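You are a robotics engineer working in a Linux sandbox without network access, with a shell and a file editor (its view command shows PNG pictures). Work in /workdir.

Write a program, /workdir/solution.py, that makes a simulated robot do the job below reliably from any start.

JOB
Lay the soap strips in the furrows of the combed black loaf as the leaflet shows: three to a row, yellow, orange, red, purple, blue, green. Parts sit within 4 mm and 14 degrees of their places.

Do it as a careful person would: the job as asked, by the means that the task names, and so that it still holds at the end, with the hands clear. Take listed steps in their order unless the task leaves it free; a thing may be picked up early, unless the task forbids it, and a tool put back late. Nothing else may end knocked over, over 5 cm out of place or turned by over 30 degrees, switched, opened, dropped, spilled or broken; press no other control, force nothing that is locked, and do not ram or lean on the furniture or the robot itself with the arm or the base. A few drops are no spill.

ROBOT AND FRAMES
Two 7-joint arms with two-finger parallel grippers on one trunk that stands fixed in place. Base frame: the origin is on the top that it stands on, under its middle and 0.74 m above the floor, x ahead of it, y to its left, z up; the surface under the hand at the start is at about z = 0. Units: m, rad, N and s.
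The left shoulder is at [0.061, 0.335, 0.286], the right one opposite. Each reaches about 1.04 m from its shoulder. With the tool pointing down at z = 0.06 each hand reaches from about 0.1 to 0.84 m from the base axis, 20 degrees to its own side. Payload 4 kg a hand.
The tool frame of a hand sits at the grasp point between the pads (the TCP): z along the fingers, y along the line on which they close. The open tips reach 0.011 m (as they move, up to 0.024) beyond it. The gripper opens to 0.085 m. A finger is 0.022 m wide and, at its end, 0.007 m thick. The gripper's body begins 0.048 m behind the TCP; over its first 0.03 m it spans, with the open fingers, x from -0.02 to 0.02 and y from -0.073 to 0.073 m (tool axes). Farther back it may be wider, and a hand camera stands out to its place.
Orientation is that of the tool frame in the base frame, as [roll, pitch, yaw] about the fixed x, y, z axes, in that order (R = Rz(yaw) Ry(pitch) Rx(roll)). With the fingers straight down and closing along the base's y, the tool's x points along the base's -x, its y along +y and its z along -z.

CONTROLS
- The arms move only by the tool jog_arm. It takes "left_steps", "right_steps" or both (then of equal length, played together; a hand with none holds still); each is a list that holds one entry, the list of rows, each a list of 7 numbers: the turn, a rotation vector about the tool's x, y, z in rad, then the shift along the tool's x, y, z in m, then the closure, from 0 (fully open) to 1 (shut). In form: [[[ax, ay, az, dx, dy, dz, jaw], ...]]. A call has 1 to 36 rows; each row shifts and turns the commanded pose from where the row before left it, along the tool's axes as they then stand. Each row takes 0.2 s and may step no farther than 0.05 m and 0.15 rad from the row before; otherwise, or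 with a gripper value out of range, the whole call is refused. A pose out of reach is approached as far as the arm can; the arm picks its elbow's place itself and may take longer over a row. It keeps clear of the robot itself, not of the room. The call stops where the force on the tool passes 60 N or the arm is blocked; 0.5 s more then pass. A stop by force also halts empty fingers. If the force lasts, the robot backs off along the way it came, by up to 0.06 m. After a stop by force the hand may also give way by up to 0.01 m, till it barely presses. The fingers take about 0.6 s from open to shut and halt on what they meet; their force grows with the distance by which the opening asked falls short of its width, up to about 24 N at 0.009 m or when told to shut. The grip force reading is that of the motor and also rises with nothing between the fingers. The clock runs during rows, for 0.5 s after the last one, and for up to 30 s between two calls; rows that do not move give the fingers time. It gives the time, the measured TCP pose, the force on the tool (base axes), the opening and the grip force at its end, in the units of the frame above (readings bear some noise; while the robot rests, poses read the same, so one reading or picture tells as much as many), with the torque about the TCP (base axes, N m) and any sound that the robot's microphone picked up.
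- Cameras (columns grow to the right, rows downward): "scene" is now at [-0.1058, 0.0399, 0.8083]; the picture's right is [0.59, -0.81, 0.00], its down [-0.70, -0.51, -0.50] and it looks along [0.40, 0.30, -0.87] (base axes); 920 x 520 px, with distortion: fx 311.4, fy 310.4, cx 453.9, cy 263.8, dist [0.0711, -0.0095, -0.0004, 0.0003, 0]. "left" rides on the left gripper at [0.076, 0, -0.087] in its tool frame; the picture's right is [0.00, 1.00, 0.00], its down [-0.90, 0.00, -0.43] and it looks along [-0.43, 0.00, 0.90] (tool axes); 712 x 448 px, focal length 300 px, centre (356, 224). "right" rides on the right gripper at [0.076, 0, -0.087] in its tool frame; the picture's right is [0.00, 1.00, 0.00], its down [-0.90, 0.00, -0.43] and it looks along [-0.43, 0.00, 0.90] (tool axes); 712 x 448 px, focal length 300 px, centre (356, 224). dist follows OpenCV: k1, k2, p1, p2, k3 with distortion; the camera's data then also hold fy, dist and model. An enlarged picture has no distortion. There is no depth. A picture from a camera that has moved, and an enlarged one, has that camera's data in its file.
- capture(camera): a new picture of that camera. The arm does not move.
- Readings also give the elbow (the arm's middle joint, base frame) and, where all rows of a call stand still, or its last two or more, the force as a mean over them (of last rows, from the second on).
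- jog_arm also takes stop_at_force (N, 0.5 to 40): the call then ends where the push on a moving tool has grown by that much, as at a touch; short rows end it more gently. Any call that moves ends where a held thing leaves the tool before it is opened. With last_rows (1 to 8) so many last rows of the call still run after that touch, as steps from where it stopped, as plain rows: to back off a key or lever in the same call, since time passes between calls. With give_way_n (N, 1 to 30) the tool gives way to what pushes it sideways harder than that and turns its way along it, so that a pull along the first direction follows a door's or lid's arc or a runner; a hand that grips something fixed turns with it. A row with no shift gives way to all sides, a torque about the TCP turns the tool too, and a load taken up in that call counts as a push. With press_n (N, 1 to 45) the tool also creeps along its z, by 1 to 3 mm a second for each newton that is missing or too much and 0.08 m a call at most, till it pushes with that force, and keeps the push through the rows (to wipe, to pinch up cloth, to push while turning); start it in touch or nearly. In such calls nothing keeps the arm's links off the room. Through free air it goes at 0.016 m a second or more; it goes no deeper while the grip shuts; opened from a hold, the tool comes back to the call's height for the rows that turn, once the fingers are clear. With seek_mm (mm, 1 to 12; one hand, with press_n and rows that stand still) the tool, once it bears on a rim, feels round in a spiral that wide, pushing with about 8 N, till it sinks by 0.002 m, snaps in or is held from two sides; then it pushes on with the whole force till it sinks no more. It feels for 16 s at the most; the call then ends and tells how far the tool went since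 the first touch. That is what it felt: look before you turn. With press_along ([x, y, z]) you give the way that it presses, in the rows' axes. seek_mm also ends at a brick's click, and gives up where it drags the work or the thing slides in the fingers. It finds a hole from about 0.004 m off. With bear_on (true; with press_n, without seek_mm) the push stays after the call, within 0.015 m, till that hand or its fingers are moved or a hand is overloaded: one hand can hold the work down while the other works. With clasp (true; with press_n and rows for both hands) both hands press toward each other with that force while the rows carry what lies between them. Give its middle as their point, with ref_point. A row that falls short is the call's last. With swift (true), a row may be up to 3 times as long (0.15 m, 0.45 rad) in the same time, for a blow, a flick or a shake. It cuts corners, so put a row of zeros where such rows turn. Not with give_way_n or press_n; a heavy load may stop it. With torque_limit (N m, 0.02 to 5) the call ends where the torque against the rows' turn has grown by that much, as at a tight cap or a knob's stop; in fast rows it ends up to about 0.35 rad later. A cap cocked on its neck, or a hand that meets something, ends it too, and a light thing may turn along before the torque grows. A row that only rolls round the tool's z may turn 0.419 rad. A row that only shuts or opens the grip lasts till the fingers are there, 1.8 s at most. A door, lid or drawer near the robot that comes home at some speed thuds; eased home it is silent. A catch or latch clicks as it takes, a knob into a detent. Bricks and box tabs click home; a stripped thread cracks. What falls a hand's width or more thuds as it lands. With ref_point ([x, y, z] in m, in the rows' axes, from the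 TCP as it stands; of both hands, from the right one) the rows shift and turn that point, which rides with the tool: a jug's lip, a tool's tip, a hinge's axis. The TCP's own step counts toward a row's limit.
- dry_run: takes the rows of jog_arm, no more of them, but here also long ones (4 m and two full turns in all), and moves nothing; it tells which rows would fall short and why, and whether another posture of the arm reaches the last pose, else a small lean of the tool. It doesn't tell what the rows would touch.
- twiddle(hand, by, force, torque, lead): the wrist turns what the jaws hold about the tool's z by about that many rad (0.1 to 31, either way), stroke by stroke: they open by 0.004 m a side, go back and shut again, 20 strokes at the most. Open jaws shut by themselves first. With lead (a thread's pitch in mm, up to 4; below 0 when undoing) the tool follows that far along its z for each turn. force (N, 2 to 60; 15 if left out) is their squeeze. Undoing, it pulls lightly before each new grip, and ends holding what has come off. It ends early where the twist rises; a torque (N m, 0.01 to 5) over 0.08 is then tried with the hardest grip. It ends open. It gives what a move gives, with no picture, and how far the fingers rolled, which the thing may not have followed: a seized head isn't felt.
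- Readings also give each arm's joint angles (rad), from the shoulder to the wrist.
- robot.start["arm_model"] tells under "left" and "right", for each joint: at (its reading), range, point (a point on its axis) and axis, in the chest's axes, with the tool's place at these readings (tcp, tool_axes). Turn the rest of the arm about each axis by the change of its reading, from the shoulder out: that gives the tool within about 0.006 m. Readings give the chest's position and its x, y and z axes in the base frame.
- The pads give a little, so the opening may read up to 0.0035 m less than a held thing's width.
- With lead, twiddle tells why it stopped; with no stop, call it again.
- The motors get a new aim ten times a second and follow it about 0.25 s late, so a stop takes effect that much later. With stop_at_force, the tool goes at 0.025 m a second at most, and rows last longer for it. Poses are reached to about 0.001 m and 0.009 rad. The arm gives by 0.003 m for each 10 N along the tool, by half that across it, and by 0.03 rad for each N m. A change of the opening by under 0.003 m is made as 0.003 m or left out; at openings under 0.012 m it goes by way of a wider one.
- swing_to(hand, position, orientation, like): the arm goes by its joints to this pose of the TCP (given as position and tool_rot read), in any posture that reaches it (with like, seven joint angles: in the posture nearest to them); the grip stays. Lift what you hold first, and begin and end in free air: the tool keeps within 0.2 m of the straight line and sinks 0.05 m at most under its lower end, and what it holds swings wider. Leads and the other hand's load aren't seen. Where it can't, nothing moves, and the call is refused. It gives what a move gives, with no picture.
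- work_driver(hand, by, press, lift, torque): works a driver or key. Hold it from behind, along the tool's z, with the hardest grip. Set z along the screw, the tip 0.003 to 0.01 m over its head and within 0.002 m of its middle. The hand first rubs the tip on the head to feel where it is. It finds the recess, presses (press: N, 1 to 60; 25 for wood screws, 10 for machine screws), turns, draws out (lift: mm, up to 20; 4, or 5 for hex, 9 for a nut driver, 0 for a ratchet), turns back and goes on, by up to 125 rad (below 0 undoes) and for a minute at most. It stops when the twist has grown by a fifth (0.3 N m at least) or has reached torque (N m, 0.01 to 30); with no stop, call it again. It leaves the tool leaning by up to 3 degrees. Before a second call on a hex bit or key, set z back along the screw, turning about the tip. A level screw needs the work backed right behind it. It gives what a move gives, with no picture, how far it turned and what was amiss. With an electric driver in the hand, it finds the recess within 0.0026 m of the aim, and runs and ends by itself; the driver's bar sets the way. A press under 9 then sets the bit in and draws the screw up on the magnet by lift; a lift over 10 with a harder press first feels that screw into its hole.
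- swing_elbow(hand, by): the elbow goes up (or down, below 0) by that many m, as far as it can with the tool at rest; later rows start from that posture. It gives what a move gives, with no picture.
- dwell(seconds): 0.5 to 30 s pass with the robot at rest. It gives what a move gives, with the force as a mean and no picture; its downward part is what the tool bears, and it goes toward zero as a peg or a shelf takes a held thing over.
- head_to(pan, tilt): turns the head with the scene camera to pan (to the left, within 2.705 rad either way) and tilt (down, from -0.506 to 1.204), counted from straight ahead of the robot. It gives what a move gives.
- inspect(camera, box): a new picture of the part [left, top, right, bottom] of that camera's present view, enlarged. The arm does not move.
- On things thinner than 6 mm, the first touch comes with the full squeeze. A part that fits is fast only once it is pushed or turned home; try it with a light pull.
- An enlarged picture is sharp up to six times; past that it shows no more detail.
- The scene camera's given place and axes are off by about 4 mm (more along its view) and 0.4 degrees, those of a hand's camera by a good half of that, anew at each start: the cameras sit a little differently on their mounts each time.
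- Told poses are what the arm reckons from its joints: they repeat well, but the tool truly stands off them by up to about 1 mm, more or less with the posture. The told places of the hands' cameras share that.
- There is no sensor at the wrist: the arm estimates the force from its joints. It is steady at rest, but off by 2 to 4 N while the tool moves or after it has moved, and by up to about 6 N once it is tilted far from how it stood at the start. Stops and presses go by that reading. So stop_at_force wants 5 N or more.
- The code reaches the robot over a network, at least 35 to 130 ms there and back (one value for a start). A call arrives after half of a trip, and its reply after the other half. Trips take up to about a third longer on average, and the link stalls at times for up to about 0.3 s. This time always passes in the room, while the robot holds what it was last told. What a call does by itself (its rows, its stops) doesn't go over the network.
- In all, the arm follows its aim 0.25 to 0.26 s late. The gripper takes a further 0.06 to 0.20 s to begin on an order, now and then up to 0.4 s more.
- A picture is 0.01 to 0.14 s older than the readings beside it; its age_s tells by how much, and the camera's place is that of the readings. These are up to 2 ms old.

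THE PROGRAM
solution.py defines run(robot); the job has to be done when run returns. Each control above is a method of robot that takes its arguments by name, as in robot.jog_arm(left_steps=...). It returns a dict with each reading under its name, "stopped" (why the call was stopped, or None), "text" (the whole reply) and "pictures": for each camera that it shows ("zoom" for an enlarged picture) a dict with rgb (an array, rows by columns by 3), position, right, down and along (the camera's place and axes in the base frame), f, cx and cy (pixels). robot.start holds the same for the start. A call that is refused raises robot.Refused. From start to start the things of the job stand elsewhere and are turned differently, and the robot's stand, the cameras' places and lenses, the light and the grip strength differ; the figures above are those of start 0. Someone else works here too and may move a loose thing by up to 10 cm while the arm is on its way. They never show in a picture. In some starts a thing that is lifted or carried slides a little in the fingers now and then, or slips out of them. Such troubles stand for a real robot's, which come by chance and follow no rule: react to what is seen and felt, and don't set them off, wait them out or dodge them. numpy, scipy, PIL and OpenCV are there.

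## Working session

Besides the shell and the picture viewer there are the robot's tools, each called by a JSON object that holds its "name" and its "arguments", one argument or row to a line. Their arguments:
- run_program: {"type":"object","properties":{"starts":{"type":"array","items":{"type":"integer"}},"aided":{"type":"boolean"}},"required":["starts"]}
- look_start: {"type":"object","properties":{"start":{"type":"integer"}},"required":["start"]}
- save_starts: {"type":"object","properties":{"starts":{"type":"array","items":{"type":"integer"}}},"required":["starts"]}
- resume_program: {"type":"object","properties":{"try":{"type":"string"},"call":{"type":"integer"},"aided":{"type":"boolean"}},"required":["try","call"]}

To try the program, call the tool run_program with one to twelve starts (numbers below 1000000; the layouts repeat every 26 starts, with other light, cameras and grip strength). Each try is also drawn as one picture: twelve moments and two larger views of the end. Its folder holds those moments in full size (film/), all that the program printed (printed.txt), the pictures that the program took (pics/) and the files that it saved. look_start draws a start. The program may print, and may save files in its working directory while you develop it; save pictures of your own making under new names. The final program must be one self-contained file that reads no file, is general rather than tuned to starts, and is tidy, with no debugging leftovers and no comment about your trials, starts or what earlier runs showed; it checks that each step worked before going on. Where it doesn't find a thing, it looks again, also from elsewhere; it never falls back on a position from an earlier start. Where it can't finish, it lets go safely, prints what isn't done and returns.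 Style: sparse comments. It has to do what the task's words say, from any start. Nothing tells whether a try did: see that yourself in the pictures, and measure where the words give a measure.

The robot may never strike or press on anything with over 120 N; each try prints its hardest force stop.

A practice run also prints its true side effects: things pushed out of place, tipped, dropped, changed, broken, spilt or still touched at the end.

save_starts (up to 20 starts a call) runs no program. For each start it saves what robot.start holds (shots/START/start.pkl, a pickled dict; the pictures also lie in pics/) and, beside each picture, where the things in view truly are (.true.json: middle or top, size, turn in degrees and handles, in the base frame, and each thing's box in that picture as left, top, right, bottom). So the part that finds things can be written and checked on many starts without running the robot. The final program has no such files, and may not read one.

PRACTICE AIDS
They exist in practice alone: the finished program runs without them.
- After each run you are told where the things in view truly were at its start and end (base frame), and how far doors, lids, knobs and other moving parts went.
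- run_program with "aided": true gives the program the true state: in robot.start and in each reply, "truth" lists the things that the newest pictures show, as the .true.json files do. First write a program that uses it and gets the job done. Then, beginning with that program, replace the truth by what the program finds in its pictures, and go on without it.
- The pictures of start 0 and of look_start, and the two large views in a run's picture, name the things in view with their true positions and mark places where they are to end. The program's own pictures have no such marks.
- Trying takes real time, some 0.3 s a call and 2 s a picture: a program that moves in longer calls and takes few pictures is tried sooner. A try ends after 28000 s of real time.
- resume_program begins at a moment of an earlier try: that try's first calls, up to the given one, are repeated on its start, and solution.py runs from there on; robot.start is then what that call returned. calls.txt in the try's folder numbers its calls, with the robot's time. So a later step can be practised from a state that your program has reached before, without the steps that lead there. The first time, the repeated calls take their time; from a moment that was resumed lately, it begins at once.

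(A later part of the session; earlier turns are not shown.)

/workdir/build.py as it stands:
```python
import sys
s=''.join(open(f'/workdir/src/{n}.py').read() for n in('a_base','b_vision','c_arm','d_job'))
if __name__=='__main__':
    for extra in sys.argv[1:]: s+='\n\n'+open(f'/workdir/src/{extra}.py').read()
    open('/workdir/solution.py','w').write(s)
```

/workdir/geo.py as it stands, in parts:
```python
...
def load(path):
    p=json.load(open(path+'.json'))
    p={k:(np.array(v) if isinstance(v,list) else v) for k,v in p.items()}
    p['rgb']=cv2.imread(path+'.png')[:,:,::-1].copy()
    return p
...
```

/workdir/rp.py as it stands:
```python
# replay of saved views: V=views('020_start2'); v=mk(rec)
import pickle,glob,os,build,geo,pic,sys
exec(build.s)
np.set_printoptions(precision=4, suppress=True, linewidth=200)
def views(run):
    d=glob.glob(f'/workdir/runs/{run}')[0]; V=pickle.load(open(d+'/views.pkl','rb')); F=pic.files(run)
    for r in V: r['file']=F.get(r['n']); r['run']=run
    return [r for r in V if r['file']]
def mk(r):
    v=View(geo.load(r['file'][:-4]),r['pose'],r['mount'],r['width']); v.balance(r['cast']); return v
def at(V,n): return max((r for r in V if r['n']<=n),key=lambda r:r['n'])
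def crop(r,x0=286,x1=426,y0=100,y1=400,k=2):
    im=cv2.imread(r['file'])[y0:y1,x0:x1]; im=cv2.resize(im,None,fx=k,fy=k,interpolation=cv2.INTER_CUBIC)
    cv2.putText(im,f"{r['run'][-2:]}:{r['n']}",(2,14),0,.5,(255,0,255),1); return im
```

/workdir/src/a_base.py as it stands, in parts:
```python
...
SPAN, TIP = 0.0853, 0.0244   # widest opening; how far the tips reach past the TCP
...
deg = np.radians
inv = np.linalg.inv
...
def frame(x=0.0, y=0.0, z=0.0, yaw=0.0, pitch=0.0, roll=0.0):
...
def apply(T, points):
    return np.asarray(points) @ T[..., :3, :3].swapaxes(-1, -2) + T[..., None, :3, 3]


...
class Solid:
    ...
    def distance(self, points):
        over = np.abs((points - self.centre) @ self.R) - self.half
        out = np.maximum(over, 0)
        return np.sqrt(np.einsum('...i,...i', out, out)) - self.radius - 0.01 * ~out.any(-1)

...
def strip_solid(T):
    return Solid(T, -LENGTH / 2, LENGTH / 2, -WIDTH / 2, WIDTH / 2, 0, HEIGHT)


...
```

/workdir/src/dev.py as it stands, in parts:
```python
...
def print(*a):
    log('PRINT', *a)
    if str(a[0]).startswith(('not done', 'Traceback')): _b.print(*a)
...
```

```bash
cd /workdir; grep -h "BUG\|Traceback" runs/037*/log.txt | head; for s in 0 6 12 15 18 21; do echo "== $s"; grep "PRINT" runs/037_start$s/log.txt | cut -c20-90 | sed 's/row [0-9]*/row N/' | sort | uniq -c; done; grep -n "0.25[0-9],0.29" runs/037_start0/log.txt | head -3; grep -v "SOUND\|ends \|   known\|dry:" runs/037_start0/log.txt | cut -c1-150 | awk '$2+0>800' | sed -n 1,70p
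```

```text
[  73  104.9] BUG Traceback (most recent call last):
[  60  100.3] BUG Traceback (most recent call last):
[  64  105.1] BUG Traceback (most recent call last):
[  71  110.6] BUG Traceback (most recent call last):
[  69   99.0] BUG Traceback (most recent call last):
== 0
      1  a orange strip lies out of reach
      1  left arm fell short
      1  list index out of range
      1  not done: CAP
== 6
      1  list index out of range
== 12
== 15
      2  list index out of range
      1  the fingers found no orange strip between them
== 18
      1  left arm fell short
      1  right arm stopped in row N (right hand): the force on the tool changed
      1  the fingers found no orange strip between them
== 21
      2  a orange strip lies out of reach
      1  left arm fell short
      1  list index out of range
      2  the fingers found no orange strip between them
50:[ 133  301.4] drag orange(0.256,0.298,175)
51:[ 133  301.4] rake orange(0.256,0.298,175)
52:[ 133  301.4] look_at orange(0.256,0.298,175) left
[ 807 1175.8] pick orange(0.238,0.361,179)
[ 815 1185.0]   -> <right direct=False gap=0 w=0.0129 at=0.030 p=0 r=0> held [0.03 0.  ] q [ 1.424  1.204  0.4    0.401 -0.375  1.564 -1.285]
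[ 815 1185.0] set_down right
[ 822 1192.5] pick orange(0.238,0.362,180)
[ 829 1200.8]   -> <right direct=False gap=0 w=0.0129 at=0.030 p=0 r=0> held [0.03 0.  ] q [ 1.422  1.215  0.41   0.38  -0.387  1.58  -1.279]
[ 829 1200.8] set_down right
[ 836 1208.3] pick orange(0.239,0.363,0)
[ 843 1216.3]   -> <right direct=False gap=0 w=0.0129 at=-0.030 p=0 r=0> held [ 0.03 -0.  ] q [ 1.421  1.215  0.405  0.377 -0.386  1.58  -1.272]
[ 843 1216.3] set_down right
[ 850 1223.5] pick orange(0.239,0.362,-0)
[ 857 1231.7]   -> <right direct=False gap=0 w=0.0129 at=-0.030 p=0 r=0> held [ 0.03 -0.  ] q [ 1.428  1.201  0.408  0.41  -0.38   1.56  -1.269]
[ 857 1231.7] set_down right
[ 864 1239.1] pick orange(0.239,0.362,-180)
[ 871 1247.2]   -> <right direct=False gap=0 w=0.0129 at=0.030 p=0 r=0> held [0.03 0.  ] q [ 1.424  1.206  0.407  0.396 -0.382  1.567 -1.278]
[ 871 1247.2] set_down right
[ 878 1254.6] pick orange(0.239,0.361,0)
[ 885 1262.7]   -> <right direct=False gap=0 w=0.0129 at=-0.030 p=0 r=0> held [ 0.03 -0.  ] q [ 1.428  1.203  0.412  0.405 -0.382  1.562 -1.267]
[ 885 1262.7] set_down right
[ 892 1270.3] pick orange(0.239,0.361,180)
[ 899 1278.2]   -> <right direct=False gap=0 w=0.0129 at=0.030 p=0 r=0> held [0.03 0.  ] q [ 1.426  1.211  0.408  0.387 -0.38   1.573 -1.279]
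[ 899 1278.2] set_down right
[ 906 1285.7] pick orange(0.238,0.362,-180)
[ 913 1293.7]   -> <right direct=False gap=0 w=0.0129 at=0.030 p=0 r=0> held [0.03 0.  ] q [ 1.422  1.206  0.403  0.396 -0.38   1.569 -1.265]
[ 913 1293.7] set_down right
[ 920 1300.9] pick orange(0.238,0.362,0)
[ 927 1308.9]   -> <right direct=False gap=0 w=0.0129 at=-0.030 p=0 r=0> held [ 0.03 -0.  ] q [ 1.428  1.208  0.408  0.391 -0.38   1.569 -1.271]
[ 927 1308.9] set_down right
[ 934 1316.3] pick orange(0.239,0.362,0)
[ 941 1324.2]   -> <right direct=False gap=0 w=0.0129 at=-0.030 p=0 r=0> held [ 0.03 -0.  ] q [ 1.421  1.213  0.401  0.379 -0.375  1.58  -1.272]
[ 941 1324.2] set_down right
[ 948 1333.0] pick orange(0.239,0.362,-0)
[ 955 1341.0]   -> <right direct=False gap=0 w=0.0129 at=-0.030 p=0 r=0> held [ 0.03 -0.  ] q [ 1.422  1.206  0.401  0.396 -0.377  1.567 -1.269]
[ 955 1341.0] set_down right
[ 962 1348.5] pick orange(0.238,0.362,0)
[ 969 1356.4]   -> <right direct=False gap=0 w=0.0129 at=-0.030 p=0 r=0> held [ 0.03 -0.  ] q [ 1.426  1.21   0.408  0.384 -0.382  1.573 -1.281]
[ 969 1356.4] set_down right
[ 976 1363.6] pick orange(0.239,0.362,180)
[ 983 1371.6]   -> <right direct=False gap=0 w=0.0129 at=0.030 p=0 r=0> held [0.03 0.  ] q [ 1.424  1.21   0.405  0.391 -0.379  1.571 -1.276]
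[ 983 1371.6] set_down right
[ 990 1378.9] pick orange(0.239,0.362,180)
[ 997 1386.9]   -> <right direct=False gap=0 w=0.0129 at=0.030 p=0 r=0> held [0.03 0.  ] q [ 1.428  1.206  0.41   0.393 -0.379  1.569 -1.281]
[ 997 1386.9] set_down right
[1004 1394.2] pick orange(0.239,0.362,0)
[1012 1402.9]   -> <right direct=False gap=0 w=0.0129 at=-0.030 p=0 r=0> held [ 0.03 -0.  ] q [ 1.428  1.204  0.401  0.401 -0.372  1.562 -1.274]
[1012 1402.9] set_down right
[1019 1410.2] pick orange(0.239,0.362,-0)
[1026 1418.1]   -> <right direct=False gap=0 w=0.0129 at=-0.030 p=0 r=0> held [ 0.03 -0.  ] q [ 1.422  1.215  0.414  0.372 -0.386  1.583 -1.281]
[1026 1418.1] set_down right
[1033 1425.3] pick orange(0.238,0.361,179)
[1040 1433.0]   -> <right direct=False gap=0 w=0.0129 at=0.030 p=0 r=0> held [0.03 0.  ] q [ 1.431  1.203  0.417  0.405 -0.389  1.564 -1.276]
[1040 1433.0] set_down right
[1047 1440.4] pick orange(0.238,0.362,180)
[1054 1448.3]   -> <right direct=False gap=0 w=0.0129 at=0.030 p=0 r=0> held [0.03 0.  ] q [ 1.436  1.197  0.431  0.426 -0.4    1.546 -1.262]
[1054 1448.3] set_down right
[1061 1455.6] pick orange(0.239,0.363,180)
[1069 1464.2]   -> <right direct=False gap=0 w=0.0129 at=0.030 p=0 r=0> held [0.03 0.  ] q [ 1.428  1.216  0.433  0.375 -0.405  1.583 -1.279]
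[1069 1464.2] set_down right
[1076 1471.5] pick orange(0.239,0.362,-0)
[1083 1479.2]   -> <right direct=False gap=0 w=0.0129 at=-0.030 p=0 r=0> held [ 0.03 -0.  ] q [ 1.424  1.218  0.431  0.37  -0.405  1.588 -1.272]
[1083 1479.2] set_down right
[1090 1486.5] pick orange(0.240,0.362,180)
[1098 1496.8]   -> <right direct=False gap=0 w=0.0129 at=0.030 p=0 r=0> held [0.03 0.  ] q [ 1.431  1.208  0.436  0.394 -0.401  1.573 -1.276]
[1098 1496.8] set_down right
[1105 1504.0] pick orange(0.239,0.362,-0)
[1113 1512.9]   -> <right direct=False gap=0 w=0.0129 at=-0.030 p=0 r=0> held [ 0.03 -0.  ] q [ 1.424  1.22   0.429  0.365 -0.403  1.593 -1.276]
[1113 1512.9] set_down right
[1120 1520.1] pick orange(0.239,0.362,-180)
[1127 1527.8]   -> <right direct=False gap=0 w=0.0129 at=0.030 p=0 r=0> held [0.03 0.  ] q [ 1.429  1.203  0.433  0.408 -0.407  1.562 -1.264]
[1127 1527.8] set_down right
[1134 1535.1] pick orange(0.238,0.362,-0)
```

```bash
cd /workdir && grep -h -A6 "BUG" runs/037_start0/log.txt | cut -c1-140 | tail -5; grep -v "SOUND\|ends \|   known\|dry:" runs/037_start0/log.txt | cut -c1-150 | awk '/HEAP/{f=1} f' | awk '$2+0<330' | cut -c1-200 | head -60; grep -n "orange(0.25" runs/037_start0/log.txt | grep -v known | cut -c1-80 | tail -12
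```

```text
    try: return step(*a)
                ~~~~^^^^
  File "solution.py", line 2003, in build
    base = free(under)[0]
           ~~~~~~~~~~~^^^
[  39   49.3] HEAP yellow yellow cross [0.3008 0.7403] [([0.281, 0.745, 0.007], 127.0, 0), ([0.302, 0.744, 0.018], -11.0, 19)]
[  39   49.3] pick red(0.229,0.536,4)
[  48   62.1]   -> <left direct=False gap=0 w=0.0131 at=-0.030 p=0 r=-10> held [ 0.03 -0.  ] q [-0.66   0.346  0.576  2.244 -0.354  0.792  1.445]
[  53   70.8]    REACH ['left hand out of reach, approached as far as the arm can: row 4 (row 4: joint 4, 7 at its end (1 is at the shoulder); short b
[  54   71.8] PRINT left arm fell short
[  54   71.8] recover
[  58   76.0] pick orange(0.152,0.162,151)
[  58   76.0] park left
[  67   93.9]   -> <right direct=False gap=0 w=0.0129 at=-0.030 p=0 r=0> held [ 0.03 -0.  ] q [ 1.197  0.634 -0.199  1.623  0.157  0.895  1.175]
[  73  104.9] HEAP orange orange end [0.2326 0.2656] [([0.244, 0.329, 0.007], 19.0, 0), ([0.233, 0.264, 0.021], -54.0, 3), ([0.239, 0.245, 0.007], 19.
[  73  104.9] BUG Traceback (most recent call last):
  File "solution.py", line 1975, in guarded
    try: return step(*a)
                ~~~~^^^^
  File "solution.py", line 2003, in build
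    base = free(under)[0]
           ~~~~~~~~~~~^^^
IndexError: list index out of range

[  73  104.9] PRINT list index out of range
[  73  104.9] recover
[  77  109.7] drag red(0.490,0.424,114)
[  77  109.7] look_at red(0.490,0.424,114) left
[  77  109.7] park right
[  82  125.0] drag red(0.488,0.424,113)
[  91  153.0] drag yellow(0.281,0.745,-53)
[  91  153.0] look_at yellow(0.281,0.745,-53) left
[  94  170.3] drag yellow(0.280,0.745,-53)
[ 102  199.0] forget yellow(0.300,0.740,172)
[ 102  199.0] drag red(0.254,0.277,175)
[ 102  199.0] pick red(0.238,0.247,19)
[ 102  199.0] park left
[ 112  232.6]   -> <right direct=False gap=0 w=0.0129 at=-0.030 p=0 r=0> held [ 0.03 -0.  ] q [ 1.379  0.813  0.134  1.241 -0.112  1.096 -0.902]
[ 112  232.6] set_down right list
[ 119  240.7] drag red(0.252,0.275,174)
[ 119  240.7] look_at red(0.252,0.275,174) left
[ 119  240.7] park right
[ 125  269.3] forget orange(0.228,0.262,126)
[ 125  269.3] drag red(0.255,0.276,176)
[ 133  301.4] forget red(0.252,0.236,176)
[ 133  301.4] drag orange(0.256,0.298,175)
[ 133  301.4] rake orange(0.256,0.298,175)
[ 133  301.4] look_at orange(0.256,0.298,175) left
[ 136  322.4]   rake TROUBLE a orange strip lies out of reach
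[ 136  322.4]   drag TROUBLE a orange strip lies out of reach
[ 136  322.4] PRINT a orange strip lies out of reach
[ 136  322.4] recover
[ 139  326.0] drag red(0.256,0.278,176)
[ 147  360.4] forget red(0.253,0.238,176)
[ 147  360.4] drag red(0.256,0.279,175)
[ 155  390.3] forget red(0.253,0.239,175)
[ 155  390.3] drag red(0.257,0.279,176)
[ 158  411.8] drag red(0.256,0.274,175)
[ 166  439.8] forget red(0.254,0.254,175)
[ 166  439.8] tidy_loaf
[ 172  446.8] pick yellow(0.275,0.731,179)
[ 180  462.5]   -> <left direct=False gap=0 w=0.0129 at=-0.030 p=0 r=0> held [ 0.03 -0.  ] q [-0.656  0.634  0.567  1.707 -0.408  0.925 -1.691]
[ 180  462.5] set_down left
[ 187  470.2] pick yellow(0.251,0.731,-54)
[ 191  473.3]   POSTURE  True False 0.0 true [0.1 0.2] z 0.007 yaw 127.0 tilt 0
50:[ 133  301.4] drag orange(0.256,0.298,175)
51:[ 133  301.4] rake orange(0.256,0.298,175)
52:[ 133  301.4] look_at orange(0.256,0.298,175) left
```

```bash
cd /workdir && grep -v "SOUND\|ends \|   known\|dry:\|POSTURE\|judge\| lay \|TROUBLE" runs/037_start21/log.txt | awk '/HEAP/{f=1} f' | cut -c1-100 | sed 's/ held.*//; s/^\[ *\([0-9]*\) *[0-9.]*\]/\1/' | head -150 | awk '{printf "%s | ", $0}' | sed 's/direct=//g; s/gap=0//g; s/  */ /g'
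```

```text
42 HEAP yellow yellow cross [0.2597 0.4433] [([0.231, 0.454, 0.007], -5.0, 0), ([0.258, 0 | 42 pick red(0.490,0.185,142) | 50 -> <left False w=0.0128 at=0.030 p=0 r=0> | 56 HEAP red orange cross [0.2278 0.6546] [([0.228, 0.633, 0.007], 13.0, 0), ([0.228, 0.65 | 56 pick orange(0.383,0.232,3) | 63 -> <left False w=0.0133 at=-0.030 p=0 r=10> | 66 REACH ['left hand out of reach, approached as far as the arm can: row 4 (row 4: joi | 67 PRINT left arm fell short | 67 recover | 71 forget yellow(0.232,0.480,101) | 71 BUG Traceback (most recent call last): | File "solution.py", line 1975, in guarded | try: return step(*a) | ~~~~^^^^ | File "solution.py", line 2004, in build | mover = [s for s in free(top) if s is not base][0] | ~~~~~~~~~~~~~~~~~~~~~~~~~~~~~~~~~~~~~~~^^^ | IndexError: list index out of range | | 71 PRINT list index out of range | 71 recover | 74 drag orange(0.253,0.318,4) | 74 pick blue(0.199,0.279,177) | 74 park left | 83 -> <right False w=0.0128 at=0.022 p=0 r=0> | 83 set_down right list | 90 drag orange(0.253,0.321,4) | 90 look_at orange(0.253,0.321,4) left | 90 park right | 95 drag orange(0.253,0.317,4) | 104 forget orange(0.253,0.277,4) | 104 forget yellow(0.232,0.458,174) | 104 drag purple(0.481,0.534,92) | 104 look_at purple(0.481,0.534,92) left | 107 drag purple(0.481,0.535,92) | 118 drag red(0.228,0.651,80) | 118 pick blue(0.262,0.592,2) | 121 forget yellow(0.258,0.451,-79) | 126 -> <left False w=0.0128 at=0.030 p=0 r=0> | 126 set_down left list | 133 drag red(0.229,0.658,80) | 133 look_at red(0.229,0.658,80) left | 136 drag red(0.230,0.658,80) | 139 drag red(0.233,0.657,80) | 142 drag red(0.234,0.648,80) | 145 forget yellow(0.260,0.445,-79) | 145 drag red(0.233,0.657,80) | 148 drag red(0.234,0.648,79) | 151 forget yellow(0.262,0.445,-82) | 151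 tidy_loaf | 157 ASTRAY yellow None | 157 pick yellow(0.458,0.725,174) | 165 -> <left True w=0.0128 at=-0.030 p=0 r=0> | 176 pick yellow(0.232,0.453,175) | 179 -> None | 179 pick yellow(0.232,0.453,174) | 182 -> None | 182 pick yellow(0.262,0.444,-82) | 191 -> <left False w=0.0128 at=0.018 p=36 r=8> | 191 set_down left | 198 pick yellow(0.389,0.750,0) | 207 -> <left True w=0.0128 at=0.030 p=0 r=0> | 217 pick yellow(0.232,0.454,174) | 226 -> <left False w=0.0133 at=-0.030 p=0 r=10> | 226 set_down left | 233 pick yellow(0.389,0.752,180) | 243 -> <left True w=0.0128 at=-0.030 p=0 r=0> | 255 pick orange(0.228,0.633,13) | 258 -> None | 258 pick orange(0.228,0.633,13) | 261 -> None | 261 pick orange(0.229,0.632,13) | 264 -> None | 264 pick orange(0.228,0.633,13) | 267 -> None | 267 pick orange(0.229,0.632,13) | 275 -> <left False w=0.0128 at=-0.030 p=0 r=0> | 275 set_down left | 282 pick orange(0.389,0.751,-0) | 291 -> <left True w=0.0128 at=0.030 p=0 r=0> | 303 pick orange(0.234,0.331,4) | 303 drag orange(0.234,0.331,4) | 303 rake orange(0.234,0.331,4) | 303 look_at orange(0.234,0.331,4) left | 306 PRINT a orange strip lies out of reach | 306 recover | 309 pick orange(0.253,0.311,4) | 309 drag orange(0.253,0.311,4) | 317 forget orange(0.257,0.271,4) | 317 -> None | 317 pick orange(0.253,0.309,3) | 317 drag orange(0.253,0.309,3) | 325 forget orange(0.256,0.270,3) | 325 -> None | 325 pick orange(0.254,0.298,-176) | 325 drag orange(0.254,0.298,-176) | 328 -> None | 328 pick orange(0.254,0.294,-176) | 328 park left | 339 PRINT the fingers found no orange strip between them | 339 recover | 343 pick orange(0.233,0.336,4) | 343 drag orange(0.233,0.336,4) | 343 pick red(0.222,0.372,180) | 343 park right | 348 -> None | 348 -> None | 348 pick orange(0.233,0.336,4) | 348 drag orange(0.233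,0.336,4) | 348 rake orange(0.233,0.336,4) | 348 look_at orange(0.233,0.336,4) left | 351 PRINT a orange strip lies out of reach | 351 recover | 354 pick orange(0.253,0.304,-176) | 354 drag orange(0.253,0.304,-176) | 362 -> None | 362 pick orange(0.253,0.303,-176) | 362 drag orange(0.253,0.303,-176) | 370 -> None | 370 pick orange(0.198,0.303,-176) | 370 park left | 387 PRINT the fingers found no orange strip between them | 387 recover | 390 forget orange(0.200,0.303,-176) | 390 pick orange(0.199,0.328,-0) | 393 forget orange(0.233,0.329,13) | 398 -> <right False w=0.0145 at=-0.027 p=-12 r=0> | 398 set_down right | 405 pick orange(0.540,0.124,150) | 405 park right | 416 -> <left False w=0.0148 at=0.022 p=0 r=0> | 416 turn_over <left False w=0.0148 at=0.022 p=0 r=0> | 426 set_down right | 426 park left | 435 pick orange(0.539,0.154,30) | 435 park right | 445 -> <left True w=0.0128 at=0.030 p=0 r=0> | 454 pick orange(0.234,0.342,0) | 454 drag orange(0.234,0.342,0) | 454 look_at orange(0.234,0.342,0) left | 457 -> None | 457 pick orange(0.232,0.359,4) | 457 drag orange(0.232,0.359,4) | 460 -> None | 460 pick orange(0.231,0.362,3) | 460 drag orange(0.231,0.362,3) | 468 forget orange(0.234,0.322,3) | 468 -> None | 468 pick orange(0.232,0.349,5) | 468 drag orange(0.232,0.349,5) | 
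```

```bash
cd /workdir && cat > t12.py <<'E'
from rp import *
rows=[]
for d in sorted(glob.glob('runs/03[3-7]_start*')):
    V=pickle.load(open(d+'/views.pkl','rb')); V=[r for r in V if r['box'] is None]
    for a,b in zip(V,V[1:]):
        if a['width']>.004 or b['width']>.004 or a['side']!=b['side'] or b['n']-a['n'] not in (4,5,6) or a['held'] is not None: continue
        touch=a['pose']@frame(z=.13); tip=apply(touch,[(0,0,TIP)])[0]
        if tip[2]>.03 or np.abs(a['pose'][:3,:3]-b['pose'][:3,:3]).max()>.03: continue
        move=(b['pose']-a['pose'])[:3,3]
        T=[t for t in a['truth'] if t['centre'][2]<.04]
        if not T: continue
        t=min(T,key=lambda t:strip_solid(frame(*t['centre'][:2],0,deg(t['yaw']))).distance(tip[None])[0]); P=frame(*t['centre'][:2],0,deg(t['yaw']))
        l=apply(inv(P),[tip])[0]
        if abs(l[1])>.02 or abs(l[0])>.07: continue
        U=[u for u in b['truth'] if u['name']==t['name']]
        others=[o for o in a['truth'] if o is not t]
        U=[u for u in U if not any(np.allclose(u['centre'],o['centre'],atol=.002) for o in others)]
        if not U: continue
        u=min(U,key=lambda u:np.linalg.norm(np.array(u['centre'])-t['centre']-move/2))
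        got=(np.array(u['centre'])-t['centre'])@move/(move@move); m=move@P[:3,:3]/np.linalg.norm(move)
        kind='end' if abs(l[0])>.052 else 'hook' if abs(l[1])>.0055 or np.hypot(*touch[:2,2])>.3 else 'press'
        lean=np.degrees(np.arcsin(touch[:3,2]@move/np.linalg.norm(move)))
        rows.append((kind,'axial' if abs(m[0])>.9 else 'lateral',t.get('tilt',0),t['centre'][2],got,lean,np.linalg.norm(move),l,d[5:],a['n'],abs(touch[:3,1]@move/np.linalg.norm(move))))
for k in ('end','press','hook'):
  for w in ('axial','lateral'):
    for up in (1,0):
      S=[r for r in rows if r[:2]==(k,w) and (r[2]<5 and r[3]<.01)==up]
      if S: print(k,w,'upright' if up else 'other',len(S),np.round(np.percentile([r[4] for r in S],(0,25,50,75)),2))
for r in rows:
    if r[4]<.5 and r[8][:3] in ('036','037'): print(r[0],r[1],'tilt',r[2],'z',r[3],'got %.2f lean %.0f len %.2f'%r[4:7],np.round(r[7]*1000).astype(int),r[8],r[9],'y.move %.1f'%r[10])
E
python t12.py
```

```text
end axial upright 3 [0.91 0.92 0.93 0.95]
end axial other 5 [0.84 0.88 0.89 0.91]
end lateral upright 2 [0.58 0.61 0.63 0.65]
press axial upright 29 [0.07 0.84 0.91 0.95]
press axial other 11 [0.   0.05 0.23 0.71]
press lateral upright 19 [0.   0.23 0.86 0.93]
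press lateral other 10 [-0.31  0.    0.03  0.11]
hook axial other 1 [0.05 0.05 0.05 0.05]
hook lateral upright 7 [-0.05  0.    0.    0.25]
hook lateral other 11 [-0.4   0.    0.02  0.2 ]
press lateral tilt 0 z 0.022 got 0.25 lean 89 len 0.03 [-36   4  11] 036_start0 518 y.move 0.0
press lateral tilt 0 z 0.007 got 0.18 lean -1 len 0.04 [-20  -4  11] 036_start18 88 y.move 1.0
press axial tilt 90 z 0.006 got 0.39 lean 11 len 0.02 [-21  -4  12] 036_start3 219 y.move 0.5
press lateral tilt 0 z 0.007 got 0.02 lean -2 len 0.04 [35 -1 12] 036_start6 406 y.move 1.0
press lateral tilt 90 z 0.006 got 0.10 lean 0 len 0.04 [-19   4  12] 036_start6 570 y.move 1.0
press lateral tilt 54 z 0.008 got -0.31 lean 2 len 0.02 [ 0  5 12] 036_start6 578 y.move 1.0
press lateral tilt 90 z 0.006 got 0.00 lean 1 len 0.04 [37  5 12] 036_start6 586 y.move 1.0
press axial tilt 90 z 0.006 got 0.20 lean 14 len 0.04 [19  5 12] 036_start6 597 y.move 0.5
hook lateral tilt 0 z 0.007 got 0.00 lean -33 len 0.04 [-42  -4  16] 036_start6 608 y.move 0.1
hook lateral tilt 90 z 0.006 got 0.02 lean 0 len 0.04 [21  6 12] 036_start6 624 y.move 0.0
press lateral tilt 0 z 0.007 got 0.17 lean -1 len 0.04 [36  4 11] 036_start6 668 y.move 1.0
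press lateral tilt 54 z 0.008 got 0.12 lean -2 len 0.04 [-26  -1  11] 036_start6 680 y.move 0.4
press lateral tilt 90 z 0.006 got 0.05 lean -6 len 0.02 [ 0  0 11] 036_start6 688 y.move 1.0
press lateral tilt 90 z 0.006 got 0.00 lean -1 len 0.02 [20 -1 11] 036_start6 696 y.move 1.0
press lateral tilt 90 z 0.006 got 0.00 lean 3 len 0.02 [-37  -3  13] 036_start6 704 y.move 0.5
press lateral tilt 90 z 0.006 got 0.00 lean -1 len 0.02 [ 0 -2 12] 036_start6 712 y.move 1.0
press axial tilt 0 z 0.007 got 0.24 lean 0 len 0.18 [36  4 11] 036_start9 91 y.move 1.0
press axial tilt 0 z 0.007 got 0.48 lean -1 len 0.16 [35  4 10] 036_start9 103 y.move 1.0
press lateral tilt 0 z 0.007 got 0.28 lean -2 len 0.04 [19  1 12] 036_start9 345 y.move 0.5
hook lateral tilt 90 z 0.006 got -0.03 lean -30 len 0.04 [-1 -9 16] 037_start0 128 y.move 0.0
hook lateral tilt 132 z 0.008 got 0.00 lean -23 len 0.04 [22 -9 14] 037_start0 142 y.move 0.0
hook lateral tilt 132 z 0.008 got 0.00 lean -42 len 0.04 [-19  -6  17] 037_start0 150 y.move 0.0
hook lateral tilt 132 z 0.008 got 0.00 lean -32 len 0.02 [ 38 -11  16] 037_start0 161 y.move 0.0
hook lateral tilt 0 z 0.007 got 0.23 lean -41 len 0.02 [-1 -9 16] 037_start15 86 y.move 0.3
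hook lateral tilt 56 z 0.008 got 0.14 lean -32 len 0.02 [ -2 -12  15] 037_start15 94 y.move 0.0
hook lateral tilt 0 z 0.007 got 0.00 lean -41 len 0.04 [19 -5 17] 037_start21 99 y.move 0.1
hook lateral tilt 54 z 0.008 got 0.08 lean -31 len 0.04 [-20  10  16] 037_start21 312 y.move 0.0
hook lateral tilt 0 z 0.007 got 0.00 lean -43 len 0.04 [-16 -12  17] 037_start21 320 y.move 0.0
hook lateral tilt 90 z 0.006 got 0.26 lean -44 len 0.02 [20 11 17] 037_start21 357 y.move 0.0
hook lateral tilt 0 z 0.007 got -0.05 lean -44 len 0.04 [29  0 16] 037_start21 463 y.move 0.0
hook lateral tilt 90 z 0.006 got 0.41 lean -41 len 0.02 [-1 12 17] 037_start21 471 y.move 0.0
hook lateral tilt 132 z 0.008 got -0.40 lean -42 len 0.02 [-20  11  17] 037_start21 482 y.move 0.0
hook lateral tilt 0 z 0.007 got 0.28 lean -23 len 0.04 [-38  12  13] 037_start6 92 y.move 0.1
```

```bash
cd /workdir && cat t2.py | head -60; python build.py >/dev/null; timeout 560 python t2.py 1 40 2>&1 | tail -15
```

```text
# coverage: random lone strips near fixtures, multi-step with ideal strokes
from tp import *
rng=np.random.default_rng(int(sys.argv[1])); s=int(sys.argv[1])
job=setup(s); job.strips=[]; job.laid={(0,0)}
held = next(held for held in RAKE_GRIPS[1] if held[0, 0] > 0 and held[0, 3] > 0)
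F=job.fixtures(); n=0; res={}; T=[]
fixed=[(.024,.18,171),(0,.165,0),(0,-.17,5),(.01,.172,-8),(.03,-.175,10)]
while n<int(sys.argv[2]):
    u,v,a=rng.uniform(-.13,.15),rng.uniform(-.26,.26),rng.choice([rng.uniform(0,180),rng.normal(90,8),rng.normal(0,8)])
    show=bool(fixed) and len(sys.argv)>3
    if show: u,v,a=fixed.pop(0)
    P=job.mould@frame(u,v,0,deg(a))
    if clearance(apply(P,SPINE)[None],WIDTH/2,F)[0]<-.0005: continue
    t=Strip('green',False,P); job.strips=[t]
    if any(job.options(t)): continue
    n+=1; K=[]; job.strokes=[]
    for _ in range(5):
        if any(job.options(t)): break
        t0=time.process_time(); p=next(job.drags(t),None); T.append(time.process_time()-t0)
        if not p: K.append('rake' if any(any(job.rakes(t,a,held)) for a in job.arms) else 'NONE'); break
        K.append(('push' if p.force<10 else 'hook' if abs((inv(t.pose)@p.legs[0][-1]@frame(z=TIP))[1,3])>.006 else 'drag')+(str(np.round(p.move[:2],2)) if show else ''))
        job.strokes.append((t.pose,p.legs[0][-1])); t.pose=p.poses[-1]
    k=' '.join(K); res[k]=res.get(k,0)+1
    if 'NONE' in k or len(K)>3 or show: print(s,k,round(u,3),round(v,3),round(a),'->',np.round((inv(job.mould)@t.pose)[:2,3],3),flush=True)
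print(s,res,'cpu',np.mean(T).round(1),np.max(T).round(1))
1 {'drag': 29, 'drag drag': 5, 'rake': 6} cpu 2.7 5.7
```

```bash
cd /workdir && wc -l src/*.py && cat build.py ed.py
```

```text
   245 src/a_base.py
   388 src/b_vision.py
   193 src/c_arm.py
  1051 src/d_job.py
   109 src/dev.py
    90 src/x_drop.py
    70 src/x_fault.py
    47 src/x_hand.py
    36 src/x_heap.py
    49 src/x_mend.py
    42 src/x_probe.py
    65 src/x_roll.py
     1 src/x_short.py
    18 src/x_slip.py
    76 src/x_turn.py
  2480 total
import sys
s=''.join(open(f'/workdir/src/{n}.py').read() for n in('a_base','b_vision','c_arm','d_job'))
if __name__=='__main__':
    for extra in sys.argv[1:]: s+='\n\n'+open(f'/workdir/src/{extra}.py').read()
    open('/workdir/solution.py','w').write(s)
def sub(p,a,b,n=1):
    p='/workdir/src/'+p+'.py'; s=open(p).read(); assert s.count(a)>=1,(p,a); open(p,'w').write(s.replace(a,b) if n==0 else s.replace(a,b,n))
def between(p,a,b,new):
    p='/workdir/src/'+p+'.py'; s=open(p).read(); i=s.index(a); j=s.index(b,i) if b else len(s); open(p,'w').write(s[:i]+new+s[j:])
```

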